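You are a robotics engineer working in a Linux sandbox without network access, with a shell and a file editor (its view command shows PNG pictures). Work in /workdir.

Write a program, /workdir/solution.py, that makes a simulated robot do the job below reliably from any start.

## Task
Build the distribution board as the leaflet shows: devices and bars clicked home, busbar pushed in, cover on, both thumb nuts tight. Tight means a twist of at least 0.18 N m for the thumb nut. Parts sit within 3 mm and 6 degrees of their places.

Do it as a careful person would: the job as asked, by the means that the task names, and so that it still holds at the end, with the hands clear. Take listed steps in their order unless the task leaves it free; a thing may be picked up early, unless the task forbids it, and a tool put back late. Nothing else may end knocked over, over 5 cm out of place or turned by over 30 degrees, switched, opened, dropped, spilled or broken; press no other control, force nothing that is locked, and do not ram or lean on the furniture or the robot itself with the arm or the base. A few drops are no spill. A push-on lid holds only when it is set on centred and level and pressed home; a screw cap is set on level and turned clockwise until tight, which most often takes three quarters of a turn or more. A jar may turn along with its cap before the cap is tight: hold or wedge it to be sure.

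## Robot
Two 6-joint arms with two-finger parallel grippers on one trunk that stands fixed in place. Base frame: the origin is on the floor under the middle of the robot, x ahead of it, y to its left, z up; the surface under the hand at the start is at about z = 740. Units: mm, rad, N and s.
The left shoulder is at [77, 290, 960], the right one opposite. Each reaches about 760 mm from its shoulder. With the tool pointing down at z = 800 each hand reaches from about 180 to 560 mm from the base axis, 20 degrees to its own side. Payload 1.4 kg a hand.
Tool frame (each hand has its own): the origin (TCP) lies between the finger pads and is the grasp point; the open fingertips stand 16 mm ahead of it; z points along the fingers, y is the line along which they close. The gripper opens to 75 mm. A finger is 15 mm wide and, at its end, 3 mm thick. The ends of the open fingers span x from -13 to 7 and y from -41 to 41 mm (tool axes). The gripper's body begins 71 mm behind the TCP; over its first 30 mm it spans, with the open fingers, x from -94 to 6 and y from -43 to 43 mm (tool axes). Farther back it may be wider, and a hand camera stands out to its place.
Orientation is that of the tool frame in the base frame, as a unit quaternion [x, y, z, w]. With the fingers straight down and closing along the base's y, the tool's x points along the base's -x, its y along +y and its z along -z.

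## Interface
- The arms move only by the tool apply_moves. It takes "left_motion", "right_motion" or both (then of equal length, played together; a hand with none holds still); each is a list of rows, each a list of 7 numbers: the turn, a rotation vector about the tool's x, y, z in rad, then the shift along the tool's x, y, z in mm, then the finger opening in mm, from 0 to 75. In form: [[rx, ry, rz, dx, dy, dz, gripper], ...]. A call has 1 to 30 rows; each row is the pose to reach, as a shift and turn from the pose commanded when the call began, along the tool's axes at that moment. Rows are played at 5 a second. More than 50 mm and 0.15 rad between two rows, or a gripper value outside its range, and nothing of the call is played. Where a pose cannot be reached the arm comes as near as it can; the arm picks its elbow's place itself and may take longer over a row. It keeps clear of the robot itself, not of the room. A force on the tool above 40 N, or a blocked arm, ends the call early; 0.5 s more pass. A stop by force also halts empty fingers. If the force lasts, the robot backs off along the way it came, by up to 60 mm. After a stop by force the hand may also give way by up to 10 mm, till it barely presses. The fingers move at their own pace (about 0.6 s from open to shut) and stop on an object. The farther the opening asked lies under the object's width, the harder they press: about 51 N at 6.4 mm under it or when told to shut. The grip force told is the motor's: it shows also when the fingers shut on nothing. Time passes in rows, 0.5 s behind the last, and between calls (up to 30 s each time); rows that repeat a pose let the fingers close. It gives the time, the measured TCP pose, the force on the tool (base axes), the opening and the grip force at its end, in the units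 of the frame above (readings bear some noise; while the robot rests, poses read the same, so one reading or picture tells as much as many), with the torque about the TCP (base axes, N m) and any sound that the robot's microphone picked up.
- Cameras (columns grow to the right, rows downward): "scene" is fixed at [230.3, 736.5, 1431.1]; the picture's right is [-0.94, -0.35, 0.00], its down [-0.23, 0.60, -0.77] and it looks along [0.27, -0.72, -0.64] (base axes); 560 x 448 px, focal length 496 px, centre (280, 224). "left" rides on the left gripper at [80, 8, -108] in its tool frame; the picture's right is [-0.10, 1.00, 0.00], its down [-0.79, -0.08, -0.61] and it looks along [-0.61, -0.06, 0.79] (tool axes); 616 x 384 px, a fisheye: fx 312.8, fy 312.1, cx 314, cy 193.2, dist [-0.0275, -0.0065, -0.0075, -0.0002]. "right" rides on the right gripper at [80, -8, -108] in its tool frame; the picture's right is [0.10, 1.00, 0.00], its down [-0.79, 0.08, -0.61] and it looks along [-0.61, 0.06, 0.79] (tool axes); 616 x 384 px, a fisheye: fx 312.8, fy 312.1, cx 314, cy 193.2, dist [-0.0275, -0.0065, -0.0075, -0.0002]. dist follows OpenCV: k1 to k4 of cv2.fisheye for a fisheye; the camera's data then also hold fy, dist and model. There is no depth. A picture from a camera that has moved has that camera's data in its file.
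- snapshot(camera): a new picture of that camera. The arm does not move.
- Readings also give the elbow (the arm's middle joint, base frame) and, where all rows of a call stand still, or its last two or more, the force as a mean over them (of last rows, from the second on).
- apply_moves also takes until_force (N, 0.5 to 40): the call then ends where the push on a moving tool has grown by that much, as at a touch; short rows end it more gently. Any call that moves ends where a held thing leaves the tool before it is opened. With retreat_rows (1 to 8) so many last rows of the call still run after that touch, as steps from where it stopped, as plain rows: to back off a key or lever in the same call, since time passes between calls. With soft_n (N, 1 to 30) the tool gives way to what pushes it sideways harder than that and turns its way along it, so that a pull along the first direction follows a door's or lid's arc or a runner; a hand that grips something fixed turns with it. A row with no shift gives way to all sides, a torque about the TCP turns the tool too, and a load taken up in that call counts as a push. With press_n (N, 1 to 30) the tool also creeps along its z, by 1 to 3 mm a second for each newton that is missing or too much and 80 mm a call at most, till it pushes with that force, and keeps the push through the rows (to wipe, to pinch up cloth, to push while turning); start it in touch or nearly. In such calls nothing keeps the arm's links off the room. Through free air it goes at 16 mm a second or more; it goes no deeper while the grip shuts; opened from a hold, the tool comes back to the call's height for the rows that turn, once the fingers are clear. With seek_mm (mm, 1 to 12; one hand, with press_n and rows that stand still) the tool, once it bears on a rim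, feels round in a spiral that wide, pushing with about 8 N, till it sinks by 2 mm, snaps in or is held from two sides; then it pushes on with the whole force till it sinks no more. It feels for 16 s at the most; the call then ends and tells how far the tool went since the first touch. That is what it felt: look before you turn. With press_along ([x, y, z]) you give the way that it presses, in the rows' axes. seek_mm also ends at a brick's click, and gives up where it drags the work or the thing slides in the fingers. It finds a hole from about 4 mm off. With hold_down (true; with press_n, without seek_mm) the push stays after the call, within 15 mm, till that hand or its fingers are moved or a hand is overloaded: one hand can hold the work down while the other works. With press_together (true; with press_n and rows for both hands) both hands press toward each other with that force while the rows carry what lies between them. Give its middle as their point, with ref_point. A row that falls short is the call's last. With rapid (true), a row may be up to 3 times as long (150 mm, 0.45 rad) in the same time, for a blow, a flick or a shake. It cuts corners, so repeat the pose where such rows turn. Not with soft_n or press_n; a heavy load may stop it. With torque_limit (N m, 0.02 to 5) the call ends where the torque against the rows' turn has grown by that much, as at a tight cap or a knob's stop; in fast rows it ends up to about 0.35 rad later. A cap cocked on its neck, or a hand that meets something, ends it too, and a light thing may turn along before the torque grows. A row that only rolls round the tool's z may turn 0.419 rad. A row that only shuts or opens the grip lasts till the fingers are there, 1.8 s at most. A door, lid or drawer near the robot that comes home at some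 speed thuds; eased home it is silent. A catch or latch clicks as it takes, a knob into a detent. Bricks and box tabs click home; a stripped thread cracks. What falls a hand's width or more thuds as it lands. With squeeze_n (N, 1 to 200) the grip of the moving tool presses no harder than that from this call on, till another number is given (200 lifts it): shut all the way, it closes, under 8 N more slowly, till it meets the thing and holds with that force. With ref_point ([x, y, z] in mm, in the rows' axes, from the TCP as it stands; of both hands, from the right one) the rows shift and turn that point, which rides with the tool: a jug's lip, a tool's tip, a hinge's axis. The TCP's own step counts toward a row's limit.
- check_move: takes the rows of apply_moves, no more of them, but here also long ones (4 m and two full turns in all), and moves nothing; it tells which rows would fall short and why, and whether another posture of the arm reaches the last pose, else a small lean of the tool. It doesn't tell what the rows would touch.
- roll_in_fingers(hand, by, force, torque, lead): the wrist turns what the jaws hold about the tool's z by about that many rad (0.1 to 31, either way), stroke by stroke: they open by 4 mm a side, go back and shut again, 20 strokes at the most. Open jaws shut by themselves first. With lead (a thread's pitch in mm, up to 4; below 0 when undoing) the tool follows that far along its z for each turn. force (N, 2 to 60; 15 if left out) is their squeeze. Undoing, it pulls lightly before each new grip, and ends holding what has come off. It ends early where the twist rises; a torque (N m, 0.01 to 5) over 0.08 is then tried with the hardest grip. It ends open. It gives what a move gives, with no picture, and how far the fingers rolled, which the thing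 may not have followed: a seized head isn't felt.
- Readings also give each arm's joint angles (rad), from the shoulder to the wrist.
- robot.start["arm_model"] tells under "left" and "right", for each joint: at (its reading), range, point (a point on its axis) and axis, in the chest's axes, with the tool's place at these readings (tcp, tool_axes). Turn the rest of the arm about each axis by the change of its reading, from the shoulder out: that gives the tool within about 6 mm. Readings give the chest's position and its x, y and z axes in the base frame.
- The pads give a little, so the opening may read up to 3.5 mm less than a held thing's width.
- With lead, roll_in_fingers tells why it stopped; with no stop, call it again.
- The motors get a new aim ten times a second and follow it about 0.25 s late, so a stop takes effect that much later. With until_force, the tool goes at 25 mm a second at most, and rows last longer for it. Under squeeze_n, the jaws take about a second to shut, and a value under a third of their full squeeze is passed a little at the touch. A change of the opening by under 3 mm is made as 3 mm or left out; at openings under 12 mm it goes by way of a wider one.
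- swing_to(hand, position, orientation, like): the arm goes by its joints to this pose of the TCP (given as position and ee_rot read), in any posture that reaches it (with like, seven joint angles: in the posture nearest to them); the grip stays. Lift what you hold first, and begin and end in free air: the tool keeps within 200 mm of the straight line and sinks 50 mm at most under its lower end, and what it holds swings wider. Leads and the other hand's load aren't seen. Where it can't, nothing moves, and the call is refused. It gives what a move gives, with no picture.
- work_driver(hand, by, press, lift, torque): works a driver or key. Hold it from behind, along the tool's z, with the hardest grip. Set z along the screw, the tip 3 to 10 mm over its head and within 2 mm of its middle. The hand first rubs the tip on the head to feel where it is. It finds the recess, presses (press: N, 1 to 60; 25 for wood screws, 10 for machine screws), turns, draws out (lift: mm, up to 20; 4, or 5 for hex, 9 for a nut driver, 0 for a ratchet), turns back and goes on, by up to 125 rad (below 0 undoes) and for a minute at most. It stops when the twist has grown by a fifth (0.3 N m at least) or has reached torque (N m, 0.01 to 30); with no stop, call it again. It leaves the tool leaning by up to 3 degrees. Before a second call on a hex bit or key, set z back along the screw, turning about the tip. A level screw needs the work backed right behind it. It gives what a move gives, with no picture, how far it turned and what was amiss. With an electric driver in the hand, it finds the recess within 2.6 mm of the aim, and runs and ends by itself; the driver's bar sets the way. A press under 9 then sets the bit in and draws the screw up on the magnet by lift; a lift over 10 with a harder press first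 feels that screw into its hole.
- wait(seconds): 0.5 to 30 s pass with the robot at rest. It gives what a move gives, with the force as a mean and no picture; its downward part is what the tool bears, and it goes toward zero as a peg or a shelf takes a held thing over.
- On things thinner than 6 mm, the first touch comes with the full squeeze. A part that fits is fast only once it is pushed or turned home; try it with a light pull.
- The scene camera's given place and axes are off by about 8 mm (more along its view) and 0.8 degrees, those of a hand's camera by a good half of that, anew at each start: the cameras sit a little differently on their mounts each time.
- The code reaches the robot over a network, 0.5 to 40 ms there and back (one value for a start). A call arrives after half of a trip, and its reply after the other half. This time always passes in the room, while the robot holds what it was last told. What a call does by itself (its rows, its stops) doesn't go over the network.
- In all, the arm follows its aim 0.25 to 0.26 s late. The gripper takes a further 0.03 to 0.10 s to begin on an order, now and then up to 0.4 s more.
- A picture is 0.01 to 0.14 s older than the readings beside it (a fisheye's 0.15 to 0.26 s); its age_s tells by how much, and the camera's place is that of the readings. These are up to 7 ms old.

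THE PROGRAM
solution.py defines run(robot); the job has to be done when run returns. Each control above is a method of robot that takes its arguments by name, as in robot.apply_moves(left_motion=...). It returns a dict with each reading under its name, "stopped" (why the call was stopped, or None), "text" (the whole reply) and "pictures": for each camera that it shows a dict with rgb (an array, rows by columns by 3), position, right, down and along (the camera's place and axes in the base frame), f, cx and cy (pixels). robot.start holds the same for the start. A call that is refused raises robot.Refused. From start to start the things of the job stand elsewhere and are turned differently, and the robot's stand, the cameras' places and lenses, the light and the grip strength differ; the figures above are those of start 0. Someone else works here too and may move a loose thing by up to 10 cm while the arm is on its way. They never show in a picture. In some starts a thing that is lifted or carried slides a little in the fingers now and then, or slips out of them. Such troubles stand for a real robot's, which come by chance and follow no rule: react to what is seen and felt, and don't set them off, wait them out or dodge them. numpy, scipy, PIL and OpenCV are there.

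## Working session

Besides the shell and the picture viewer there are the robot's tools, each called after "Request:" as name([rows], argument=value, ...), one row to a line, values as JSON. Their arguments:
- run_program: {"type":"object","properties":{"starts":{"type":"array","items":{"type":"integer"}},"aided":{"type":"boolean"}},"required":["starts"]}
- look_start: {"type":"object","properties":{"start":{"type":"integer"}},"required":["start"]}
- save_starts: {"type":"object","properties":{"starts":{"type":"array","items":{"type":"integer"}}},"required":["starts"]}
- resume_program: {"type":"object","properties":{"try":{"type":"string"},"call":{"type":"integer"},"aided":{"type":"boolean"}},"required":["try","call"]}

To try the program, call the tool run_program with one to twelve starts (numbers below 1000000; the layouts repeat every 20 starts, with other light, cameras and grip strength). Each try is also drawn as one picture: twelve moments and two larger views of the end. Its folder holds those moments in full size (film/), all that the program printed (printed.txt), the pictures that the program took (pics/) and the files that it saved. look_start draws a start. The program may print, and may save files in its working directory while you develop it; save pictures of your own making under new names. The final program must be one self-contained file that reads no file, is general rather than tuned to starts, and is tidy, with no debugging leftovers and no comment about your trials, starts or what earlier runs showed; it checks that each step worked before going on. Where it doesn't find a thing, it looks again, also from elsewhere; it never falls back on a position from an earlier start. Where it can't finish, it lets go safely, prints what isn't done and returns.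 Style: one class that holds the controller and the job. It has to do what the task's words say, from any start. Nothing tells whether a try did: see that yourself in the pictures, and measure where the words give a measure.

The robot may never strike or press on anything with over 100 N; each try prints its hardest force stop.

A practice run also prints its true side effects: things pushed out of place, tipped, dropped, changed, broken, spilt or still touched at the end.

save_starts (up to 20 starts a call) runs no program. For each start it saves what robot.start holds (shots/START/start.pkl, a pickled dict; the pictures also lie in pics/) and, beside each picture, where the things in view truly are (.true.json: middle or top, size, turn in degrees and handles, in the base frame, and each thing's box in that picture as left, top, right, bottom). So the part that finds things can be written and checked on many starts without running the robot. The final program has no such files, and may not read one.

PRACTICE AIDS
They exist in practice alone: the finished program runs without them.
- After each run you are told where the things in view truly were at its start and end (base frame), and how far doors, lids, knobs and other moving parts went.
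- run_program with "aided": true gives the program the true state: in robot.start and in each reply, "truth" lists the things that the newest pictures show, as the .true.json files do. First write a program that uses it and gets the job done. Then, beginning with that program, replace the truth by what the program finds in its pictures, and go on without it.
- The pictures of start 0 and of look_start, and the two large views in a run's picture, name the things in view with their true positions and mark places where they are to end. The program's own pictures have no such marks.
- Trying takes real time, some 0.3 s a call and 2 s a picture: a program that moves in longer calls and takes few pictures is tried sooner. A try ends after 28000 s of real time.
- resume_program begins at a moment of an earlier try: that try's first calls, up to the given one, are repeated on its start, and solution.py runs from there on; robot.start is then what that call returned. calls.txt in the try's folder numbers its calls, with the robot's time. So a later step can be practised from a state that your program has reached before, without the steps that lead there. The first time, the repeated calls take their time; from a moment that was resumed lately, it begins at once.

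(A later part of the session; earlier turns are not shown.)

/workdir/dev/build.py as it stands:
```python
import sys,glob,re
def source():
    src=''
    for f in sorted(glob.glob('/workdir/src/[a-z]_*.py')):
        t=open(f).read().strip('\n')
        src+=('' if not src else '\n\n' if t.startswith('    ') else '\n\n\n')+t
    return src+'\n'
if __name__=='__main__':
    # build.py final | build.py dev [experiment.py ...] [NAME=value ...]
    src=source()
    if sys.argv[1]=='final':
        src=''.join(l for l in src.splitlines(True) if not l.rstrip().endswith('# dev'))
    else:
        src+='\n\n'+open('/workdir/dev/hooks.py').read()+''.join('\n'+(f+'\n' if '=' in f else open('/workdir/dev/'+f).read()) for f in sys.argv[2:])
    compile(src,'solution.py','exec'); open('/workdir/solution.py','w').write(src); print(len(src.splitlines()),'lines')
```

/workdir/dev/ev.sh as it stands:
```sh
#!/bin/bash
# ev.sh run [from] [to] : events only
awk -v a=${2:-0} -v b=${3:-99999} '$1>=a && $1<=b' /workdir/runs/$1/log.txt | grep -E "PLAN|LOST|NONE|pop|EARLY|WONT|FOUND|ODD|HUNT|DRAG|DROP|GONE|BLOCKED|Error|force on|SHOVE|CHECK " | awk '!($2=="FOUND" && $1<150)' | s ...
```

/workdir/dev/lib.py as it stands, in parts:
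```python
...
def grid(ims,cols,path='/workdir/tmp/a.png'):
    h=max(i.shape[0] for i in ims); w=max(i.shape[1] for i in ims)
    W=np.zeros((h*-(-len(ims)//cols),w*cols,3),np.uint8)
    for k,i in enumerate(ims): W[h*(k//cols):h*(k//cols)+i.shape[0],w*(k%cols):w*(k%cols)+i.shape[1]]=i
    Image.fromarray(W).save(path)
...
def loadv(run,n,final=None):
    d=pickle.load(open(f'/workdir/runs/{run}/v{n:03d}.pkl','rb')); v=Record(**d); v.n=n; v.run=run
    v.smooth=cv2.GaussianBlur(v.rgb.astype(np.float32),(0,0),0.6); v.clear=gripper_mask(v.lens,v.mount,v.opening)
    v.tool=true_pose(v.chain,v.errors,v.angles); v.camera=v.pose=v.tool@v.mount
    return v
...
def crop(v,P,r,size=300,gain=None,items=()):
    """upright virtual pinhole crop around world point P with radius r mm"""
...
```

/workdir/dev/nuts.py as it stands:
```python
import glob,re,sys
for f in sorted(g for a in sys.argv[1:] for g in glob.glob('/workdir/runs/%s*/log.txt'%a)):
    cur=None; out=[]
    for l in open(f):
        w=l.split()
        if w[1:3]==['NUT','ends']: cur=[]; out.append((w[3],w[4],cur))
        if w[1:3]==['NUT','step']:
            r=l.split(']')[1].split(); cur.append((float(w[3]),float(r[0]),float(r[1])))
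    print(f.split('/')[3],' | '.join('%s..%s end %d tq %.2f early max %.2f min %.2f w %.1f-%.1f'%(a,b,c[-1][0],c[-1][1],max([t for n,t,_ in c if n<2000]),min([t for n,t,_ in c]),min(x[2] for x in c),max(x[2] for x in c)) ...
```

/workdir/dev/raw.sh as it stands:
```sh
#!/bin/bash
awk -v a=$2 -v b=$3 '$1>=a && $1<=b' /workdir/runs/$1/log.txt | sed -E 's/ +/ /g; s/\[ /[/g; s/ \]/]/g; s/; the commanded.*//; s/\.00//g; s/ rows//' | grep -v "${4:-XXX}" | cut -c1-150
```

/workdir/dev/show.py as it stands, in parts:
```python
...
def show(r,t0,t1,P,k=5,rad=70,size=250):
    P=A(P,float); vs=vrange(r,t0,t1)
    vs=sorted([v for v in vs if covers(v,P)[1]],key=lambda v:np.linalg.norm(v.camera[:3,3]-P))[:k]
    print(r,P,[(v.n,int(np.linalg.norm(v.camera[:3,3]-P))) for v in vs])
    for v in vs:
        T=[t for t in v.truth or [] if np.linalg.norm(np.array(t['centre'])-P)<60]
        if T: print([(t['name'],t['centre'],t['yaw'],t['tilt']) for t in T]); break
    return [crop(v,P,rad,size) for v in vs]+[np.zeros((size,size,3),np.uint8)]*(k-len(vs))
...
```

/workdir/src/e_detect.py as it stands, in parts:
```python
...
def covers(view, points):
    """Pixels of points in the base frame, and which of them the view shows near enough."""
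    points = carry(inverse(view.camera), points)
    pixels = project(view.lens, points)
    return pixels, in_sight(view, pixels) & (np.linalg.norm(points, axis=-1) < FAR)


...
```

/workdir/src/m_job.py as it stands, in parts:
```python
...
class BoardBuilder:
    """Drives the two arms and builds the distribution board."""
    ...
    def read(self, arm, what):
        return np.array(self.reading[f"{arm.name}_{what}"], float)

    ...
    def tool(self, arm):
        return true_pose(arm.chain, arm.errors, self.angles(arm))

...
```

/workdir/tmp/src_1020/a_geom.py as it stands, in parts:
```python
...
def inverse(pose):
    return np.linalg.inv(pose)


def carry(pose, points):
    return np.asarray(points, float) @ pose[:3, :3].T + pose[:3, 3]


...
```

```bash
cd /workdir && cat > dev/jam.py <<'E'
_turn_nut=BoardBuilder.turn_nut; _J=[0]
def _jam(self,arm,seat,start,end,most):
    _J[0]+=1
    if _J[0]==1 and int(self.robot.start['left_position'][0]*10)%2:
        self.log('DROP fake jam'); return _turn_nut(self,arm,seat,start,end,400)
    return _turn_nut(self,arm,seat,start,end,most)
BoardBuilder.turn_nut=_jam
E
python dev/build.py dev jam.py LIMIT=3500
```

```text
2375 lines
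```

Request:
run_program(starts=[247,248,249,250,252,253,254,255])

```text
start 247: the program ran to its end; ended at 1696 s after 1251 calls; force stops 1, the hardest at 40 N; side effects: none; picture: runs/035_start247/film.png
truly, at the start (base frame, mm): comb busbar middle [635.0, 104.0, 747.0], turned 99.0 degrees; board cover middle [633.0, -331.0, 751.0], turned 34.0 degrees; main switch middle [334.0, 1.0, 758.0], turned 176.0 degrees; earth leakage breaker middle [444.0, 489.0, 758.0], turned -161.0 degrees; circuit breaker middle [579.0, 407.0, 777.0], turned -108.0 degrees; circuit breaker middle [465.0, 236.0, 777.0], turned -87.0 degrees; circuit breaker middle [570.0, 256.0, 777.0], turned -65.0 degrees; circuit breaker middle [352.0, 306.0, 777.0], turned -68.0 degrees; circuit breaker middle [335.0, 242.0, 777.0], turned -94.0 degrees; circuit breaker middle [442.0, 325.0, 777.0], turned -127.0 degrees; arrester socket middle [337.0, -170.0, 749.0], turned 120.0 degrees; end stop middle [329.0, -89.0, 745.0], turned 21.0 degrees; arrester cartridge middle [338.0, -280.0, 747.0], turned 64.0 degrees; neutral bar middle [649.0, -145.0, 747.0], turned -29.0 degrees; earth bar middle [328.0, 111.0, 747.0], turned 14.0 degrees; thumb nut middle [498.0, -158.0, 746.0], turned -129.0 degrees
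truly, at the end (base frame, mm): comb busbar middle [448.0, 7.0, 776.0], turned -90.0 degrees; board cover middle [495.0, 21.0, 809.0], turned -90.0 degrees; main switch middle [495.0, 106.0, 788.0], turned -90.0 degrees; earth leakage breaker middle [495.0, 70.0, 788.0], turned -90.0 degrees; circuit breaker middle [495.0, 43.0, 788.0], turned -90.0 degrees; circuit breaker middle [495.0, 25.0, 788.0], turned -90.0 degrees; circuit breaker middle [495.0, 7.0, 788.0], turned -90.0 degrees; circuit breaker middle [495.0, -11.0, 788.0], turned -90.0 degrees; circuit breaker middle [495.0, -29.0, 788.0], turned -90.0 degrees; circuit breaker middle [495.0, -47.0, 788.0], turned -89.0 degrees; arrester socket middle [495.0, -65.0, 782.0], turned -90.0 degrees; end stop middle [495.0, -79.0, 768.0], turned -90.0 degrees; arrester cartridge middle [495.0, -65.0, 813.0], turned 90.0 degrees; thumb nut middle [495.0, -112.0, 807.0], turned 130.0 degrees; thumb nut middle [495.0, 152.0, 807.0], turned 91.0 degrees

start 248: the program ran to its end; ended at 1746 s after 1250 calls; force stops 0; side effects: none; picture: runs/035_start248/film.png
truly, at the start (base frame, mm): comb busbar middle [626.0, -170.0, 747.0], turned -97.0 degrees; board cover middle [585.0, -379.0, 751.0], turned -4.0 degrees; main switch middle [432.0, 438.0, 758.0], turned 68.0 degrees; earth leakage breaker middle [249.0, 282.0, 758.0], turned -107.0 degrees; circuit breaker middle [572.0, 354.0, 777.0], turned -116.0 degrees; circuit breaker middle [538.0, 154.0, 777.0], turned -87.0 degrees; circuit breaker middle [431.0, 169.0, 777.0], turned -92.0 degrees; circuit breaker middle [467.0, 351.0, 777.0], turned -81.0 degrees; circuit breaker middle [452.0, 262.0, 777.0], turned -90.0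 degrees; circuit breaker middle [529.0, 215.0, 777.0], turned -90.0 degrees; arrester socket middle [242.0, -88.0, 749.0], turned -113.0 degrees; end stop middle [330.0, 74.0, 745.0], turned -8.0 degrees; arrester cartridge middle [308.0, 1.0, 747.0], turned 136.0 degrees; neutral bar middle [470.0, -214.0, 747.0], turned 18.0 degrees; earth bar middle [621.0, -2.0, 747.0], turned -89.0 degrees; thumb nut middle [386.0, -254.0, 746.0], turned 36.0 degrees
truly, at the end (base frame, mm): comb busbar middle [447.0, -42.0, 776.0], turned -90.0 degrees; board cover middle [495.0, -31.0, 809.0], turned -90.0 degrees; main switch middle [495.0, 56.0, 788.0], turned -91.0 degrees; earth leakage breaker middle [495.0, 20.0, 788.0], turned -90.0 degrees; circuit breaker middle [495.0, -7.0, 788.0], turned -91.0 degrees; circuit breaker middle [495.0, -25.0, 788.0], turned -91.0 degrees; circuit breaker middle [495.0, -97.0, 788.0], turned -90.0 degrees; circuit breaker middle [495.0, -61.0, 788.0], turned -90.0 degrees; circuit breaker middle [495.0, -79.0, 788.0], turned -90.0 degrees; circuit breaker middle [495.0, -43.0, 788.0], turned -90.0 degrees; arrester socket middle [495.0, -115.0, 782.0], turned -90.0 degrees; arrester cartridge middle [495.0, -115.0, 814.0], turned -91.0 degrees; thumb nut middle [495.0, 102.0, 807.0], turned 73.0 degrees; thumb nut middle [495.0, -162.0, 807.0], turned 33.0 degrees; folded orange t-shirt middle [-33.0, 689.0, 769.0], turned 1.0 degrees; folded orange t-shirt middle [-36.0, 696.0, 749.0], turned -1.0 degrees

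start 249: the program ran to its end; ended at 1753 s after 1314 calls; force stops 0; side effects: none; picture: runs/035_start249/film.png
truly, at the start (base frame, mm): comb busbar middle [625.0, -40.0, 747.0], turned 96.0 degrees; board cover middle [506.0, -412.0, 751.0], turned 8.0 degrees; main switch middle [361.0, 163.0, 777.0], turned -81.0 degrees; earth leakage breaker middle [575.0, 216.0, 777.0], turned -85.0 degrees; circuit breaker middle [568.0, 328.0, 777.0], turned -82.0 degrees; circuit breaker middle [569.0, 165.0, 777.0], turned -84.0 degrees; circuit breaker middle [407.0, 215.0, 777.0], turned -84.0 degrees; circuit breaker middle [451.0, 376.0, 777.0], turned -63.0 degrees; circuit breaker middle [385.0, 314.0, 777.0], turned -81.0 degrees; circuit breaker middle [532.0, 281.0, 777.0], turned -95.0 degrees; arrester socket middle [324.0, 37.0, 749.0], turned 24.0 degrees; end stop middle [554.0, -232.0, 745.0], turned -98.0 degrees; arrester cartridge middle [737.0, -284.0, 747.0], turned 35.0 degrees; neutral bar middle [511.0, -294.0, 747.0], turned -172.0 degrees; earth bar middle [653.0, 310.0, 747.0], turned 13.0 degrees; thumb nut middle [315.0, -131.0, 746.0], turned -113.0 degrees
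truly, at the end (base frame, mm): comb busbar middle [447.0, -43.0, 776.0], turned -90.0 degrees; board cover middle [495.0, -29.0, 809.0], turned -91.0 degrees; main switch middle [495.0, 56.0, 788.0], turned -90.0 degrees; earth leakage breaker middle [495.0, 20.0, 788.0], turned -90.0 degrees; circuit breaker middle [495.0, -7.0, 788.0], turned -90.0 degrees; circuit breaker middle [495.0, -25.0, 788.0], turned -90.0 degrees; circuit breaker middle [495.0, -97.0, 788.0], turned -89.0 degrees; circuit breaker middle [495.0, -61.0, 788.0], turned -90.0 degrees; circuit breaker middle [495.0, -79.0, 788.0], turned -90.0 degrees; circuit breaker middle [495.0, -43.0, 788.0], turned -90.0 degrees; arrester socket middle [495.0, -115.0, 782.0], turned -90.0 degrees; end stop middle [495.0, -129.0, 768.0], turned -90.0 degrees; arrester cartridge middle [495.0, -115.0, 813.0], turned -90.0 degrees; thumb nut middle [495.0, 102.0, 807.0], turned -159.0 degrees; thumb nut middle [495.0, -162.0, 807.0], turned -81.0 degrees

start 250: the program ran to its end; ended at 1738 s after 1284 calls; force stops 0; side effects: none; picture: runs/035_start250/film.png
truly, at the start (base frame, mm): comb busbar middle [625.0, -110.0, 747.0], turned 80.0 degrees; board cover middle [555.0, -367.0, 751.0], turned 0.0 degrees; main switch middle [562.0, 438.0, 758.0], turned -178.0 degrees; earth leakage breaker middle [587.0, 221.0, 777.0], turned -87.0 degrees; circuit breaker middle [581.0, 325.0, 777.0], turned -110.0 degrees; circuit breaker middle [590.0, 150.0, 777.0], turned -97.0 degrees; circuit breaker middle [405.0, 197.0, 777.0], turned -76.0 degrees; circuit breaker middle [419.0, 376.0, 777.0], turned -115.0 degrees; circuit breaker middle [462.0, 320.0, 777.0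], turned -92.0 degrees; circuit breaker middle [459.0, 271.0, 777.0], turned -82.0 degrees; arrester socket middle [332.0, -153.0, 749.0], turned -123.0 degrees; end stop middle [422.0, -463.0, 745.0], turned -165.0 degrees; arrester cartridge middle [523.0, -254.0, 747.0], turned 58.0 degrees; neutral bar middle [342.0, -329.0, 747.0], turned -68.0 degrees; earth bar middle [320.0, 73.0, 747.0], turned -139.0 degrees; thumb nut middle [349.0, -11.0, 746.0], turned 53.0 degrees
truly, at the end (base frame, mm): comb busbar middle [448.0, -44.0, 776.0], turned -90.0 degrees; board cover middle [496.0, -31.0, 809.0], turned -90.0 degrees; main switch middle [495.0, 56.0, 788.0], turned -90.0 degrees; earth leakage breaker middle [495.0, 20.0, 788.0], turned -90.0 degrees; circuit breaker middle [495.0, -7.0, 788.0], turned -90.0 degrees; circuit breaker middle [495.0, -61.0, 788.0], turned -90.0 degrees; circuit breaker middle [495.0, -97.0, 788.0], turned -90.0 degrees; circuit breaker middle [495.0, -25.0, 788.0], turned -90.0 degrees; circuit breaker middle [495.0, -79.0, 788.0], turned -90.0 degrees; circuit breaker middle [495.0, -43.0, 788.0], turned -90.0 degrees; arrester socket middle [495.0, -115.0, 782.0], turned -90.0 degrees; arrester cartridge middle [495.0, -115.0, 813.0], turned -90.0 degrees; thumb nut middle [495.0, 102.0, 807.0], turned -104.0 degrees; thumb nut middle [495.0, -162.0, 807.0], turned -88.0 degrees

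start 252: the program ran to its end; ended at 2331 s after 1691 calls; force stops 0; side effects: none; picture: runs/035_start252/film.png
truly, at the start (base frame, mm): comb busbar middle [638.0, -38.0, 747.0], turned -99.0 degrees; board cover middle [619.0, -477.0, 751.0], turned -13.0 degrees; main switch middle [670.0, 149.0, 758.0], turned -36.0 degrees; earth leakage breaker middle [548.0, 127.0, 777.0], turned -85.0 degrees; circuit breaker middle [441.0, 268.0, 777.0], turned -82.0 degrees; circuit breaker middle [495.0, 73.0, 777.0], turned -96.0 degrees; circuit breaker middle [451.0, 127.0, 777.0], turned -97.0 degrees; circuit breaker middle [347.0, 188.0, 777.0], turned -92.0 degrees; circuit breaker middle [439.0, 186.0, 777.0], turned -60.0 degrees; circuit breaker middle [630.0, 63.0, 777.0], turned -76.0 degrees; arrester socket middle [366.0, -186.0, 749.0], turned 108.0 degrees; end stop middle [634.0, -284.0, 745.0], turned 118.0 degrees; arrester cartridge middle [363.0, -98.0, 747.0], turned 3.0 degrees; neutral bar middle [626.0, -196.0, 747.0], turned 59.0 degrees; earth bar middle [302.0, -46.0, 747.0], turned -173.0 degrees; thumb nut middle [568.0, -334.0, 746.0], turned 52.0 degrees
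truly, at the end (base frame, mm): comb busbar middle [448.0, -145.0, 776.0], turned 90.0 degrees; board cover middle [496.0, -131.0, 809.0], turned -90.0 degrees; main switch middle [495.0, -44.0, 788.0], turned -90.0 degrees; earth leakage breaker middle [495.0, -80.0, 788.0], turned -90.0 degrees; circuit breaker middle [495.0, -107.0, 788.0], turned -90.0 degrees; circuit breaker middle [495.0, -125.0, 788.0], turned -90.0 degrees; circuit breaker middle [495.0, -143.0, 788.0], turned -90.0 degrees; circuit breaker middle [495.0, -161.0, 788.0], turned -90.0 degrees; circuit breaker middle [495.0, -179.0, 788.0], turned -90.0 degrees; circuit breaker middle [495.0, -197.0, 788.0], turned -90.0 degrees; arrester socket middle [495.0, -215.0, 782.0], turned -90.0 degrees; end stop middle [495.0, -229.0, 768.0], turned -90.0 degrees; arrester cartridge middle [495.0, -214.0, 813.0], turned -90.0 degrees; thumb nut middle [495.0, -262.0, 807.0], turned 111.0 degrees; thumb nut middle [495.0, 2.0, 807.0], turned 145.0 degrees

start 253: the program ran to its end; ended at 2104 s after 1590 calls; force stops 0; side effects: none; picture: runs/035_start253/film.png
truly, at the start (base frame, mm): comb busbar middle [615.0, 151.0, 747.0], turned 108.0 degrees; board cover middle [638.0, -361.0, 751.0], turned 159.0 degrees; main switch middle [298.0, -67.0, 758.0], turned -31.0 degrees; earth leakage breaker middle [481.0, 505.0, 758.0], turned 81.0 degrees; circuit breaker middle [612.0, 381.0, 777.0], turned -90.0 degrees; circuit breaker middle [522.0, 244.0, 777.0], turned -87.0 degrees; circuit breaker middle [318.0, 151.0, 777.0], turned -114.0 degrees; circuit breaker middle [499.0, 412.0, 777.0], turned -105.0 degrees; circuit breaker middle [407.0, 259.0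, 777.0], turned -55.0 degrees; circuit breaker middle [440.0, 331.0, 777.0], turned -111.0 degrees; arrester socket middle [338.0, 48.0, 749.0], turned -34.0 degrees; end stop middle [611.0, -183.0, 745.0], turned -112.0 degrees; arrester cartridge middle [293.0, -243.0, 747.0], turned -177.0 degrees; neutral bar middle [490.0, -223.0, 747.0], turned -3.0 degrees; earth bar middle [601.0, 308.0, 747.0], turned 180.0 degrees; thumb nut middle [267.0, -157.0, 746.0], turned -124.0 degrees
truly, at the end (base frame, mm): comb busbar middle [448.0, 7.0, 776.0], turned -90.0 degrees; board cover middle [495.0, 21.0, 809.0], turned -89.0 degrees; main switch middle [495.0, 106.0, 788.0], turned -90.0 degrees; earth leakage breaker middle [495.0, 70.0, 788.0], turned -90.0 degrees; circuit breaker middle [495.0, 43.0, 788.0], turned -90.0 degrees; circuit breaker middle [495.0, 25.0, 788.0], turned -90.0 degrees; circuit breaker middle [495.0, -47.0, 788.0], turned -90.0 degrees; circuit breaker middle [495.0, -11.0, 788.0], turned -90.0 degrees; circuit breaker middle [495.0, -29.0, 788.0], turned -90.0 degrees; circuit breaker middle [495.0, 7.0, 788.0], turned -90.0 degrees; arrester socket middle [495.0, -65.0, 782.0], turned -90.0 degrees; end stop middle [495.0, -79.0, 768.0], turned -90.0 degrees; arrester cartridge middle [495.0, -65.0, 813.0], turned -90.0 degrees; thumb nut middle [495.0, -112.0, 807.0], turned 33.0 degrees; thumb nut middle [495.0, 152.0, 807.0], turned -141.0 degrees; folded orange t-shirt middle [-33.0, 739.0, 769.0], turned 1.0 degrees

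start 254: the program ran to its end; ended at 1958 s after 1443 calls; force stops 0; side effects: none; picture: runs/035_start254/film.png
truly, at the start (base frame, mm): comb busbar middle [668.0, 24.0, 747.0], turned 93.0 degrees; board cover middle [456.0, -391.0, 751.0], turned 6.0 degrees; main switch middle [649.0, 227.0, 758.0], turned 17.0 degrees; earth leakage breaker middle [465.0, 508.0, 758.0], turned 62.0 degrees; circuit breaker middle [660.0, 337.0, 777.0], turned -89.0 degrees; circuit breaker middle [512.0, 229.0, 777.0], turned -68.0 degrees; circuit breaker middle [330.0, 249.0, 777.0], turned -106.0 degrees; circuit breaker middle [552.0, 401.0, 777.0], turned -124.0 degrees; circuit breaker middle [464.0, 308.0, 777.0], turned -86.0 degrees; circuit breaker middle [542.0, 347.0, 777.0], turned -89.0 degrees; arrester socket middle [304.0, -7.0, 749.0], turned -88.0 degrees; end stop middle [387.0, -84.0, 745.0], turned -177.0 degrees; arrester cartridge middle [460.0, -254.0, 747.0], turned 131.0 degrees; neutral bar middle [317.0, -156.0, 747.0], turned 29.0 degrees; earth bar middle [385.0, 76.0, 747.0], turned 85.0 degrees; thumb nut middle [276.0, -96.0, 746.0], turned -130.0 degrees
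truly, at the end (base frame, mm): comb busbar middle [447.0, 7.0, 776.0], turned -90.0 degrees; board cover middle [495.0, 21.0, 809.0], turned -90.0 degrees; main switch middle [495.0, 106.0, 788.0], turned -90.0 degrees; earth leakage breaker middle [495.0, 70.0, 788.0], turned -90.0 degrees; circuit breaker middle [495.0, 43.0, 788.0], turned -90.0 degrees; circuit breaker middle [495.0, 25.0, 788.0], turned -90.0 degrees; circuit breaker middle [495.0, -47.0, 788.0], turned -89.0 degrees; circuit breaker middle [495.0, -11.0, 788.0], turned -90.0 degrees; circuit breaker middle [495.0, -29.0, 788.0], turned -90.0 degrees; circuit breaker middle [495.0, 7.0, 788.0], turned -90.0 degrees; arrester socket middle [495.0, -65.0, 782.0], turned -90.0 degrees; end stop middle [495.0, -79.0, 768.0], turned -90.0 degrees; arrester cartridge middle [495.0, -65.0, 813.0], turned -91.0 degrees; thumb nut middle [495.0, 152.0, 807.0], turned -148.0 degrees; thumb nut middle [495.0, -112.0, 807.0], turned -52.0 degrees

start 255: the program ran to its end; ended at 1744 s after 1273 calls; force stops 0; side effects: none; picture: runs/035_start255/film.png
truly, at the start (base frame, mm): comb busbar middle [619.0, 12.0, 747.0], turned 91.0 degrees; board cover middle [539.0, -370.0, 751.0], turned -152.0 degrees; main switch middle [345.0, 327.0, 758.0], turned -80.0 degrees; earth leakage breaker middle [330.0, 115.0, 758.0], turned -87.0 degrees; circuit breaker middle [593.0, 419.0, 777.0], turned -73.0 degrees; circuit breaker middle [560.0, 242.0, 777.0], turned -89.0 degrees; circuit breaker middle [366.0, 226.0, 777.0], turned -112.0 degrees; circuit breaker middle [391.0, 409.0, 777.0], turned -71.0 degrees; circuit breaker middle [510.0, 280.0, 777.0], turned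 -88.0 degrees; circuit breaker middle [455.0, 341.0, 777.0], turned -109.0 degrees; arrester socket middle [289.0, -74.0, 749.0], turned -80.0 degrees; end stop middle [456.0, -186.0, 745.0], turned 38.0 degrees; arrester cartridge middle [665.0, -19.0, 747.0], turned 174.0 degrees; neutral bar middle [360.0, 19.0, 747.0], turned -101.0 degrees; earth bar middle [483.0, 427.0, 747.0], turned -129.0 degrees; thumb nut middle [708.0, -181.0, 746.0], turned 163.0 degrees
truly, at the end (base frame, mm): comb busbar middle [447.0, 6.0, 776.0], turned -90.0 degrees; board cover middle [495.0, 21.0, 809.0], turned -89.0 degrees; main switch middle [495.0, 106.0, 788.0], turned -90.0 degrees; earth leakage breaker middle [495.0, 70.0, 788.0], turned -90.0 degrees; circuit breaker middle [495.0, 43.0, 788.0], turned -90.0 degrees; circuit breaker middle [495.0, 25.0, 788.0], turned -90.0 degrees; circuit breaker middle [495.0, -47.0, 788.0], turned -90.0 degrees; circuit breaker middle [495.0, -11.0, 788.0], turned -90.0 degrees; circuit breaker middle [495.0, -29.0, 788.0], turned -90.0 degrees; circuit breaker middle [495.0, 7.0, 788.0], turned -90.0 degrees; arrester socket middle [495.0, -65.0, 782.0], turned -90.0 degrees; end stop middle [495.0, -79.0, 768.0], turned -90.0 degrees; arrester cartridge middle [495.0, -65.0, 813.0], turned -91.0 degrees; thumb nut middle [495.0, -112.0, 807.0], turned 104.0 degrees; thumb nut middle [495.0, 152.0, 807.0], turned 175.0 degrees
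```

```bash
cd /workdir; cat runs/035_start2*/printed.txt; for s in 247 248 249 250 252 253 254 255; do echo == $s; sh dev/ev.sh 035_start$s 200 | grep -v "PLAN\|FOUND.*0 0 1\]\|EARLY" | head -24; done; python dev/nuts.py 035
```

```text
== 247
420.2 LOST earth bar 0 56.0
441.5 FOUND earth bar [316 -463.1 747] [0 1 0] 0.6 0.4
522.6 #376 r 2 err [14.8 7.5 30.9] F [-0.3 -0.7 0.8] stopped in row 2 (R hand): the force on the tool passed i
1046.3 LOST cartridge 0 34.0
1076.5 FOUND cartridge [355 -230.4 746.3] [1 0 0] 0.7 0.5
== 248
1174.9 DROP fake jam
== 249
1114.5 DROP fake jam
== 250
845.4 LOST socket 0 46.0
883.7 FOUND socket [332.7 -161.1 748.8] [1 0 0] 0.7 1.1
1007.3 LOST cartridge 0 34.0
1027.8 FOUND cartridge [554.6 -262.9 746.3] [1 0 0] 0.7 0.4
1182.2 DROP fake jam
== 252
227.4 FOUND main switch [584.3 251.3 757.7] [1 0 0] 0.7 1.0
256 LOST busbar 0 16
1337.8 DROP fake jam
1763.5 LOST thumb nut 5.1 25.3
1802.1 HUNT [508.9 -247.8 809.1] True
1802.1 FOUND thumb nut [522 -219.2 807] [-0 -0 1] 0.5 0.4
1982.2 LOST thumb nut 5.1 25.3
2020.2 FOUND thumb nut [409.6 -282.1 752.6] [0 1 0] 0.4 0.5
== 253
490.3 LOST main switch 0 44.6
511.6 GONE socket [343.7 49.9 748.8]
511.6 FOUND main switch [315.1 -75.9 757.7] [1 0 0] 0.6 0.9
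511.6 FOUND socket [346.4 81.2 748.8] [1 0 0] 0.7 1.1
657.7 LOST yellow 0 17.6
691.5 FOUND yellow [517.5 350.7 748.8] [-1 0 0] 0.6 0.9
737.7 LOST yellow 0 44.6
769.9 FOUND yellow [361.1 181.7 748.8] [-1 0 0] 0.6 0.9
1007.8 LOST blue 0 44.6
1041.9 FOUND blue [319.5 -13.9 748.8] [1 0 0] 0.7 1.0
1463.1 LOST thumb nut 0 25.3
1497.2 HUNT [498.8 159.4 808.9] True
== 254
450.2 LOST earth bar 0 14.0
737.9 LOST yellow 24 44.6
768.3 FOUND yellow [619.4 490 748.8] [-1 0 0] 0.6 0.9
1139 LOST socket 0 44.0
1193.9 FOUND socket [375.6 57.7 748.8] [-1 0 0] 0.4 1.1
== 255
035_start247 125..-100 end 2202 tq 0.56 early max 0.22 min -0.06 w 23.1-23.5 | 65..-115 end 2223 tq 0.57 early max 0.17 min -0.04 w 23.1-24.6
035_start248 115..-110 end 658 tq -0.00 early max 0.07 min -0.02 w 23.9-24.4 | 115..-110 end 2220 tq 0.56 early max 0.26 min -0.01 w 23.1-23.2 | 100..-125 end 2230 tq 0.57 early max 0.11 min -0.04 w 23.1-24.6
035_start249 90..-135 end 606 tq 0.04 early max 0.10 min -0.02 w 23.2-24.3 | 85..-140 end 2213 tq 0.55 early max 0.21 min -0.01 w 23.2-23.2 | 60..-120 end 2208 tq 0.60 early max 0.08 min -0.02 w 23.2-23.2
035_start250 75..-105 end 672 tq 0.02 early max 0.11 min -0.02 w 24.4-24.6 | 75..-105 end 2216 tq 0.57 early max 0.20 min -0.02 w 23.0-24.1 | 60..-120 end 2214 tq 0.63 early max 0.09 min -0.04 w 23.0-23.8
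035_start252 70..-65 end 644 tq -0.01 early max 0.07 min -0.05 w 23.0-23.5 | 70..-65 end 2208 tq 0.67 early max 0.11 min -0.07 w 23.0-23.2 | 115..-110 end 110 tq 0.04 early max 0.04 min -0.02 w 24.6-24.6 | 75..-105 end 105 tq -0.01 early max 0.01 min -0.01 w 24.0-24.0 | 35..-55 end 2248 tq 0.52 early max 0.08 min -0.02 w 23.0-24.0
035_start253 80..-100 end 100 tq 0.03 early max 0.03 min -0.01 w 22.9-22.9 | 80..-100 end 2209 tq 0.56 early max 0.11 min -0.03 w 22.9-23.3 | 105..-120 end 2230 tq 0.61 early max 0.14 min -0.02 w 22.9-24.8
035_start254 80..-100 end 2217 tq 0.57 early max 0.07 min -0.04 w 23.1-23.1 | 70..-110 end 2223 tq 0.56 early max 0.09 min -0.05 w 23.1-24.9
035_start255 125..-100 end 2210 tq 0.67 early max 0.10 min -0.01 w 23.2-23.4 | 105..-120 end 2204 tq 0.55 early max 0.10 min 0.00 w 23.2-23.4
```

```bash
cd /workdir && sh dev/raw.sh 035_start247 512 528 | cut -c1-260; grep "#376 " runs/035_start247/log.txt | cut -c1-500; echo; sh dev/raw.sh 035_start252 1738 1764 | grep -v servo | cut -c1-130
```

```text
513.7 #364 r 12 [554.5 -24.5 793.9] err [0. -0. 0.6] F [1.8 1.8 -0.5] w 55.10 g 50.60 
514.5 #365 r 1 [554.2 -24.2 793.5] err [-0.3 0.3 0.2] F [-0.5 -0.2 -0.1] w 55.10 g 50 
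514.5 #366 view 70 right
514.5 grip 0.57 117 [-0.79 0.01 1.7 -0.1 -2.33 0.08]
514.5 local board 0.54 847 [0.1 2.33 1.31 -0.08 0.12 0.16]
515.6 #367 r 2 [557.5 -25.3 783.5] err [-0.8 -0.9 -5.2] F [2.9 1.7 -0.3] w 55.10 g 49.70 
515.6 servo [-1.14 -1.03 -4.97] [0.75 0.25 -0.2]
516.4 #368 r 1 [557.7 -25.2 786.7] err [-1.1 -1.4 -5.6] F [1.3 0.3 -0.9] w 55.10 g 50 
516.4 servo [-0.66 -0.84 -1.97] [0.06 0.08 0.07]
517.1 #369 r 1 [557. -25.1 787.4] err [-2.2 -1.8 -6.4] F [-0.3 -0.5 -1.1] w 55.10 g 50 
517.1 servo [-1.35 -0.73 -1.27] [0.06 0.08 0.07]
517.9 #370 r 1 [559.6 -23.5 792.7] err [-0.6 -0.7 -2.] F [-1.1 -0.7 -0.3] w 55.10 g 50.20 
517.9 servo [1.47 0.98 3.87] [-0.41 -0.13 0.11]
518.6 #371 r 1 [558.4 -24.4 787.6] err [-0.9 -1. -2.3] F [0.8 0.8 -1.] w 55.10 g 50.20 
518.6 servo [0.16 0.04 0.82] [-0.18 -0.12 0.22]
519.3 #372 r 1 [558. -24.1 786.7] err [-1.2 -0.8 -0.3] F [0.2 -0.7 -0.3] w 55.10 g 50.70 
519.3 servo [-0.32 0.29 2.19] [0.05 -0.09 -0.25]
520.0 #373 r 1 [558.2 -24.1 784.] err [-1.2 -0.7 0.7] F [-0.5 -0.9 0.4] w 55.10 g 50.10 
520.0 servo [-0.16 0.2 1.75] [0.16 0.02 -0.27]
520.8 #374 r 1 [559. -24.9 781.8] err [-0.4 -1.4 1.9] F [1.7 0.1 1.6] w 55.10 g 50 
520.8 servo [0.71 -0.53 1.65] [-0.07 -0.15 0.11]
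521.5 #375 r 1 [558. -23.5 781.2] err [-0.9 -0.4 4.7] F [-0.1 -1.8 3.2] w 55.10 g 50.20 
521.5 servo [-0.28 0.88 3.24] [0.06 -0.21 0.35]
522.6 #376 r 2 [557.8 -23.7 779.6] err [14.8 7.5 30.9] F [-0.3 -0.7 0.8] w 55.10 g 50.20 stopped in row 2 (right hand): the force on the tool passed i
522.6 SHORT 2.48
522.6 CHECKPOINT in 376
523.8 #377 r 3 [556.9 -23.7 774.9] err [31.1 15.7 49.6] F [-0.3 0.4 13.2] w 55.10 g 49.70 
523.8 PUSH 10 [0.36 1.44 -2.2 0.28 0.25 0.39]
524.7 #378 r 2 [556.3 -23.6 773.3] err [48.5 24.5 69.9] F [-0.2 0.1 16.4] w 55.10 g 50.10 
524.7 PUSH 15 [0.4 1.93 -3.84 0.06 0.29 0.5]
525.5 #379 r 1 [555.4 -23.3 772.] err [62.7 32.2 85.] F [0.9 0.9 20.9] w 55.10 g 49.60 
525.5 PUSH 19 [0.67 2.91 -5.11 0.28 0.28 0.5]
526.2 #380 r 1 [554.3 -24.4 769.8] err [77.1 38.7 98.2] F [-1.7 -1.3 22.6] w 55.10 g 50.40 
526.2 PUSH 23 [-0.55 4.19 -7.15 0.75 0.49 0.46]
526.9 #381 r 1 [552.8 -24.4 768.1] err [77.2 39.5 98.] F [-0.1 0.4 22.7] w 55.10 g 50.10 
526.9 PUSH 27 [-0.6 5.73 -8.82 0.88 0.51 0.57]
522.6   #376 r 2 rows [557.8 -23.7 779.6] err [14.8  7.5 30.9] F [-0.3 -0.7  0.8] w 55.10 g 50.20  stopped in row 2 (right hand): the force on the tool passed its limit at 40 N (the readings are from after the stop); the commanded pose is now the measured one

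1738.7 #1333 r 5 [499.9 -261.6 826.8] err [5.9 -9.3 18.3] F [-0.9 -1. 4.9] w 24.60 g 59.30 
1738.7 chord 6 [1.99 -0.51 6.15] 1.63
1740.3 #1334 r 5 [498.8 -262.9 826.5] err [25.4 2.1 20.4] F [0.9 0.2 7.1] w 24.60 g 59.10 
1740.3 chord 7 [0.31 -0.36 5.99] 2.36
1741.8 #1335 r 5 [501. -266.3 826.7] err [3. 11.4 17.] F [-1.7 1.6 6.4] w 24.60 g 59.10 
1741.8 chord 8 [-1.78 -4.02 6.12] 2.01
1743.5 #1336 r 6 [500.3 -261.7 826.9] err [15.3 -12.4 19.6] F [1.3 -2.8 6.4] w 24.60 g 59 
1743.5 chord 9 [2.12 -0.98 6.35] 2.54
1745.1 #1337 r 5 [499. -266.1 826.5] err [29.4 8.6 20.7] F [2.2 2.2 6.9] w 24.60 g 59.20 
1745.1 chord 10 [-2.54 -2.21 5.97] 3.04
1747.4 #1338 r 9 [508. -251.7 816.7] err [-1.5 -2.4 4.9] F [0.2 -0.2 0.] w 24.60 g 59 
1747.4 chord 11 [15.45 -2.77 -2.98] 0
1748.4 #1339 r 2 [507.5 -251.7 814.7] err [12.4 0.3 17.7] F [0.5 -0.6 5.5] w 24.60 g 58.70 
1749.2 #1340 r 1 [507.6 -251.4 815.] err [5.9 0.1 8.6] F [-3.1 -1.1 1.7] w 24.60 g 58.90 
1749.2 NUT ends 115 -110
1751.2 #1341 r 7 [513. -258.9 815.7] err [5.6 5.6 9.2] F [-1.4 1.4 1.6] w 24.60 g 59.30 
1751.2 NUT step 52 -52 [1.66 5.22 0.18 0.31] 0.03 24.6 
1753.2 #1342 r 7 [508.8 -273.6 817.1] err [7.8 2.9 9.] F [0.3 0. 1.8] w 24.60 g 58.90 
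1753.2 NUT step 104 -104 [1.68 4.37 0.34 0.11] -0.02 24.6 
1753.9 #1343 r 1 [508.3 -274.2 817.] err [8.7 3.1 8.7] F [-1.2 0.8 2.6] w 24.60 g 59.40 
1753.9 NUT step 110 -110 [1.7 5.34 0.16 0.32] 0.04 24.6 
1759.3 #1344 r 24 [495.4 -265.5 817.9] err [1.3 0.1 3.1] F [0.9 0. -1.1] w 35.60 g 0 
1763.5 #1345 r 15 [498.5 -266.5 820.6] err [-0.4 -0.9 3.9] F [0.6 0.1 1.] w 5.10 g 59.20 
1763.5 LOST thumb nut 5.1 25.30
```

```bash
cd /workdir && sh dev/raw.sh 035_start252 1935 1983 | grep -v servo | cut -c1-130 | tail -60; echo;  sh dev/raw.sh 035_start253 1430 1464 | grep -v servo | cut -c1-130 | tail -50
```

```text
1936.7 #1480 r 1 [491.7 -263.8 820.1] err [2.6 -0.1 5.8] F [-1.1 0. 2.] w 24.30 g 59.70 
1936.7 NUT top 8.07 [3.4 2.37]
1937.5 #1481 r 1 [491.8 -264.1 820.3] err [-1.4 0.4 -4.7] F [1. 0.4 -3.5] w 24.30 g 59.20 
1938.2 #1482 r 1 [492.2 -264.1 820.5] err [-6.6 1. -3.4] F [-2.2 -0.3 -1.9] w 24.30 g 59 
1939.0 #1483 r 1 [492.3 -264.3 820.6] err [-9.9 1.1 -7.1] F [1. 2.5 -2.1] w 24.30 g 59.50 
1939.7 #1484 r 1 [493.3 -264.6 823.3] err [-12.2 1. -8.2] F [-2. 1.2 -1.] w 24.30 g 59.30 
1940.4 #1485 r 1 [493.5 -264.2 825.6] err [-14.6 1.4 -7.9] F [-0.7 0.3 -0.2] w 24.30 g 59 
1941.2 #1486 r 1 [501.4 -263.7 828.] err [-9.3 2.1 -5.8] F [-0.4 0. -0.9] w 24.30 g 58.60 
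1941.9 #1487 r 1 [506.2 -264.4 828.2] err [-1.6 1.9 0.1] F [-0.9 0.3 0.1] w 24.30 g 59.60 
1942.7 #1488 r 1 [501.4 -264.7 823.] err [5.4 2.2 10.7] F [0.2 0.1 2.1] w 24.30 g 58.70 
1942.7 chord 0 [4.2 2.06 3.7] 1
1943.8 #1489 r 3 [500.8 -265.2 823.1] err [13.2 3.2 11.2] F [1.4 -0.5 3.9] w 24.30 g 59.10 
1943.8 chord 1 [3.8 1.23 3.58] 1.71
1944.8 #1490 r 2 [499.8 -263.1 823.] err [17.8 -1.3 11.9] F [1.8 -0.7 3.1] w 24.30 g 58.90 
1944.8 chord 2 [1.78 2.68 3.46] 2.44
1945.9 #1491 r 3 [499.4 -267.3 823.] err [21. 10.7 12.3] F [1.6 0.8 2.9] w 24.30 g 58.90 
1945.9 chord 3 [3.65 -1.4 3.4] 2.82
1947.6 #1492 r 6 [500.7 -259.7 823.1] err [8. -9.4 10.1] F [0.4 -0.6 1.8] w 24.30 g 58.90 
1947.6 chord 4 [0.69 6.3 3.59] 1.83
1948.4 #1493 r 1 [500.9 -261.4 822.8] err [6.7 1.1 19.8] F [0.3 0.1 6.2] w 24.30 g 58.80 
1949.5 #1494 r 3 [502.7 -263.3 827.4] err [-2.6 -0.1 -1.2] F [-0.2 -0.5 0.] w 24.30 g 59.10 
1950.3 #1495 r 1 [500.8 -264.9 825.9] err [-0.6 1.5 -1.7] F [1.3 0.1 -0.3] w 24.30 g 59.20 
1951.0 #1496 r 1 [498.3 -266. 826.4] err [-0.5 0.1 -1.2] F [0.7 -0.5 -1.] w 24.30 g 58.70 
1951.7 #1497 r 1 [496. -265.7 827.2] err [-2. -0.6 0.] F [-0.2 -0.5 -0.6] w 24.30 g 58.90 
1952.5 #1498 r 1 [497.1 -265.3 828.1] err [-1.7 -1. 1.9] F [0.5 0.3 0.2] w 24.30 g 60.10 
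1953.2 #1499 r 1 [498.1 -264.6 827.2] err [-0.7 -0.9 2.6] F [-0.7 0.7 0.4] w 24.30 g 59 
1954.0 #1500 r 1 [498.9 -264.5 826.] err [0.8 -0.9 6.3] F [0.8 -0.3 4.2] w 24.30 g 59 
1954.7 #1501 r 1 [498.9 -264.5 825.7] err [7.7 -0.3 20.1] F [-1.3 -0.6 7.9] w 24.30 g 58.80 
1954.7 chord 0 [1.71 0.97 6.14] 1
1955.9 #1502 r 3 [498.6 -265.3 825.6] err [14.6 2.9 20.] F [0.4 0.7 8.4] w 24.30 g 58.40 
1955.9 chord 1 [1.87 0.08 6.02] 1.10
1956.9 #1503 r 2 [498.4 -262.7 825.4] err [14.9 -4. 19.6] F [-1.1 -1.4 6.2] w 24.30 g 59.10 
1956.9 chord 2 [0.31 2.4 5.86] 1.32
1958.0 #1504 r 3 [498.7 -266.5 825.5] err [15.4 5.9 19.6] F [0.5 0.9 7.3] w 24.30 g 59.60 
1958.0 chord 3 [2.63 -0.93 6.02] 1.54
1959.4 #1505 r 4 [498.8 -262.5 825.7] err [7. -7.9 18.6] F [0. -1.5 7.] w 24.30 g 58.70 
1959.4 chord 4 [0.5 2.74 6.07] 1.19
1960.7 #1506 r 4 [498.5 -264.6 825.6] err [19.9 1.8 20.3] F [0.2 0.1 6.6] w 24.30 g 59.20 
1960.7 chord 5 [1.48 0.74 6.17] 2
1961.9 #1507 r 3 [499.1 -266.8 825.5] err [12.3 10.9 19.2] F [-2.6 2. 5.7] w 24.30 g 59 
1961.9 chord 6 [3.1 -1.06 5.91] 1.99
1963.4 #1508 r 5 [498.8 -262.1 825.7] err [12.5 -11.1 19.5] F [-0.2 -2.1 7.5] w 24.30 g 58.50 
1963.4 chord 7 [0.34 3.16 6.18] 2.08
1965.0 #1509 r 5 [498.6 -266. 825.2] err [23.7 8.6 20.4] F [0.9 1. 7.9] w 24.30 g 58.90 
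1965.0 chord 8 [2.34 -0.49 5.81] 2.85
1967.3 #1510 r 9 [510. -256.5 819.3] err [-1.6 -2.9 7.4] F [-0.9 -0.1 0.7] w 24 g 59.50 
1967.3 chord 9 [7.63 14.01 0.69] 0
1968.2 #1511 r 2 [508. -256.2 814.] err [9. 0.3 18.3] F [-1.2 -0.4 3.8] w 24 g 58.90 
1969.1 #1512 r 1 [508.1 -256.1 813.9] err [3.2 -0.5 8.3] F [-1.2 0.6 1.8] w 24 g 59.10 
1969.1 NUT ends 75 -105
1971.2 #1513 r 7 [510.3 -264.1 815.1] err [6.3 4.3 9.3] F [1.2 0.9 1.8] w 24 g 58.80 
1971.2 NUT step 52 -52 [-3.95 1.28 0.32 0.27] 0.01 24.0 
1973.1 #1514 r 7 [503.4 -275.6 817.] err [6.2 1.6 8.8] F [1.4 0.8 2.1] w 24 g 58.70 
1973.1 NUT step 104 -104 [-2.35 0.99 0.27 0.2] 0.01 24.0 
1973.9 #1515 r 1 [503.1 -275.7 816.6] err [6.1 1.6 8.3] F [-2.2 0. 2.1] w 24 g 58.90 
1973.9 NUT step 105 -105 [-2.22 0.86 -0.21 0.35] -0.01 24.0 
1979.2 #1516 r 24 [493.5 -265.8 815.6] err [-0.6 1.2 1.8] F [1.8 0.5 -0.3] w 35.10 g 0 
1982.2 #1517 r 9 [495.1 -267.5 816.5] err [-1.3 0.3 1.6] F [-0.7 0.2 0.4] w 5.10 g 59.20 
1982.2 LOST thumb nut 5.1 25.30
1983.0 #1518 r 1 [494.7 -266.4 816.9] err [-0.3 0.6 3.] F [2.3 0.4 0.5] w 5.10 g 59 

1431.0 #1187 l 1 [495.4 156.1 834.3] err [0.3 0.5 -0.5] F [-1.8 0.9 -0.6] w 23.30 g 58.50 
1431.7 #1188 l 1 [495.5 155.2 831.9] err [0.7 -0. 0.8] F [1.5 -0.7 -0.5] w 23.30 g 58.40 
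1432.4 #1189 l 1 [494.1 154.6 821.9] err [4.1 -2.1 3.1] F [-1.5 -0.3 1.7] w 23.30 g 58.20 
1432.4 NUT top 6.49 [-5.06 -2.36]
1433.2 #1190 l 1 [493.8 153.3 823.] err [0.4 -1.2 -5.4] F [0.8 -0.6 -2.5] w 23.30 g 58 
1433.9 #1191 l 1 [493.9 152.3 822.5] err [-3.7 2. -4.9] F [-2.1 0.6 -3.1] w 23.30 g 57.80 
1434.6 #1192 l 1 [494.2 152.2 823.1] err [-6.3 3.3 -8.1] F [-2.1 1. -1.3] w 22.90 g 58.70 
1435.3 #1193 l 1 [494.2 152.1 823.1] err [-9. 4.5 -11.5] F [-1.8 1. -2.6] w 22.90 g 57.80 
1436.0 #1194 l 1 [495.2 152. 828.7] err [-10.7 5.6 -9.4] F [-0.1 0.5 0.3] w 22.90 g 58.70 
1436.8 #1195 l 1 [501.8 147.6 832.4] err [-6.2 2.4 -5.1] F [0. 0.3 -0.2] w 22.90 g 58.10 
1437.5 #1196 l 1 [504.6 147.6 829.] err [-0.9 0.5 -1.3] F [0.2 -0.5 0.5] w 22.90 g 57.90 
1438.2 #1197 l 1 [502.4 149.2 825.1] err [5.9 -1.1 10.2] F [-2.5 1.1 2.8] w 22.90 g 57.60 
1438.2 chord 0 [-3.29 -3.34 3.45] 1
1439.3 #1198 l 3 [501.1 149.7 825.4] err [13.6 -4.9 11.1] F [0.9 0.1 2.6] w 22.90 g 58.20 
1439.3 chord 1 [-2.16 -2.47 3.74] 2.04
1440.3 #1199 l 2 [499.8 147.4 825.1] err [19.9 -0.4 11.9] F [-0.1 0.3 3.7] w 22.90 g 58.30 
1440.3 chord 2 [-3.5 -0.06 3.33] 2.47
1441.6 #1200 l 4 [502. 151.6 825.1] err [8.5 -15.3 11.] F [-1.4 -1.8 2.8] w 22.90 g 58.70 
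1441.6 chord 3 [-0.78 -4.24 3.43] 2.42
1443.1 #1201 l 5 [499.7 147.6 825.3] err [24.4 -1.9 12.6] F [3.4 -0.6 3.] w 22.90 g 58.40 
1443.1 chord 4 [-3.36 -0.2 3.64] 3.20
1444.7 #1202 l 5 [501.4 151.8 825.] err [15.3 -16.1 12.7] F [0.3 -2.2 3.8] w 22.90 g 57.60 
1444.7 chord 5 [-0.3 -3.82 3.34] 2.60
1446.0 #1203 l 4 [500.1 150.1 825.1] err [24.6 -8.1 13.4] F [1.6 -2.1 4.7] w 22.90 g 57.80 
1446.0 chord 6 [-1.27 -1.72 3.38] 3.25
1447.1 #1204 l 3 [498.7 146.8 825.3] err [27.9 3.7 12.9] F [2.5 1.1 3.8] w 22.90 g 58.70 
1447.1 chord 7 [-3.57 1.21 3.54] 3.69
1449.4 #1205 l 9 [509.3 166.7 817.9] err [-1.5 -3.2 0.2] F [-1.9 0.9 -0.2] w 22.90 g 58.30 
1449.4 chord 8 [9.58 -18.94 -3.33] 0
1450.3 #1206 l 2 [509. 168.1 815.8] err [5.6 -0.9 10.9] F [-1.7 0.4 2.3] w 22.90 g 58.40 
1451.1 #1207 l 1 [509.1 167. 816.8] err [-0.6 -0.5 1.7] F [2. 0. 1.2] w 22.90 g 57.70 
1451.1 NUT ends 80 -100
1453.1 #1208 l 7 [512.2 157.6 816.1] err [2. 4.7 8.7] F [-0.7 -0.6 2.4] w 22.90 g 57.80 
1453.1 NUT step 52 -52 [4.99 4.7 -0.89 0.49] -0.01 22.9 
1455.0 #1209 l 7 [512.7 146.2 816.6] err [10.1 7.4 8.4] F [0.4 1.5 2.6] w 22.90 g 58.50 
1455.0 NUT step 100 -100 [9.19 5.4 -0.97 0.94] 0.03 22.9 
1460.3 #1210 l 24 [490.6 173.1 821.1] err [-2.4 21.7 4.8] F [0.8 3.4 2.7] w 34.80 g 0 
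1463.1 #1211 l 9 [491.3 155.6 819.3] err [-2.7 5.4 2.7] F [-1.8 1.8 1.4] w 0 g 44.80 
1463.1 LOST thumb nut 0.0 25.30
1463.9 #1212 l 1 [491.8 156.8 819.5] err [-1. 1.8 -1.1] F [1.1 -0.1 0.4] w 0 g 45.10 
```

```bash
cd /workdir && grep -h "NUT top" runs/03[1-5]*/log.txt | awk '{print $4}' | sort -n | tr '\n' ' '; echo; for f in runs/03[4-5]*/log.txt; do grep -E "NUT top|chord|NUT ends" $f | awk '{ if ($3=="top") printf "T%s ", $4; else if ($2=="chord") c++; else {printf "(%d) | ", c; c=0} }'; echo; done
cat > /tmp/q.py <<'E'
exec(open('/workdir/dev/show.py').read())
ims=[]
def close(r,name,k,rad):
    out=[]
    for n in range(400):
        if not os.path.exists(f'/workdir/runs/{r}/v{n:03d}.pkl'): break
        v=loadv(r,n)
        Ps=[p for kk,p in v.loose if kk==name]+[v.board@s for kk,s in v.mounted if kk==name]+([v.tool@inverse(v.grip)] if v.held==name else [])
        for P in Ps:
            m=carry(P,SORT[name].middle); d=np.linalg.norm(v.camera[:3,3]-m)
            if covers(v,m)[1] and d<230: out.append((n,d,v,m))
    out=sorted(sorted(out,key=lambda e:e[1])[:k],key=lambda e:e[0]); print(r,[(n,int(d)) for n,d,_,_ in out])
    return [crop(v,m,rad,200) for _,_,v,m in out]+[np.zeros((200,200,3),np.uint8)]*(k-len(out))
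for r in ('035_start247','035_start248','035_start255'): ims+=close(r,'arrester cartridge',7,32)
for r in ('035_start252','035_start248'): ims+=close(r,'busbar',7,70)
grid(ims,7)
E
python /tmp/q.py
```

```text
5.93 6.49 7.07 7.41 7.71 7.72 7.77 7.81 8.07 9.88 9.98 10.71 10.74 10.77 10.83 10.94 11.10 11.24 11.30 11.57 11.80 11.97 11.99 12.04 12.05 12.05 12.05 12.19 12.21 12.32 12.36 12.47 12.49 12.71 12.73 12.76 13.03 13.15 13.27 13.34 13.49 13.65 13.72 13.91 14.05 14.35 14.44 
T12.47 (1) | T13.49 (7) | 
T12.73 (1) | T12.32 (4) | 
T7.07 T14.05 (21) | T7.72 T12.05 (15) | 
T13.27 (8) | T12.05 (1) | 
T14.44 (1) | T13.72 (3) | 
T11.80 (1) | T11.24 (9) | T13.03 (1) | 
T11.97 (8) | T10.71 (3) | T7.77 T14.35 (49) | 
T13.65 (4) | T12.04 (8) | T13.34 (3) | 
T12.71 (1) | T12.05 (9) | T7.41 (22) | T7.71 T8.07 (48) | T12.21 (13) | 
T6.49 (9) | T9.98 T12.36 (23) | T13.15 (1) | 
T11.99 (1) | T12.19 (1) | 
T5.93 T12.49 (35) | T12.76 (1) | 
035_start247 [(65, 191), (74, 189), (106, 105), (115, 192), (124, 193), (125, 155), (138, 189)]
035_start248 [(36, 193), (89, 204), (92, 202), (98, 203), (99, 191), (100, 150), (117, 184)]
035_start255 [(42, 202), (43, 189), (44, 149), (59, 213), (106, 193), (107, 154), (124, 189)]
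035_start252 [(47, 197), (55, 170), (56, 131), (63, 147), (67, 196), (68, 84), (133, 161)]
035_start248 [(91, 182), (103, 195), (104, 156), (109, 208), (110, 208), (112, 210), (113, 227)]
```

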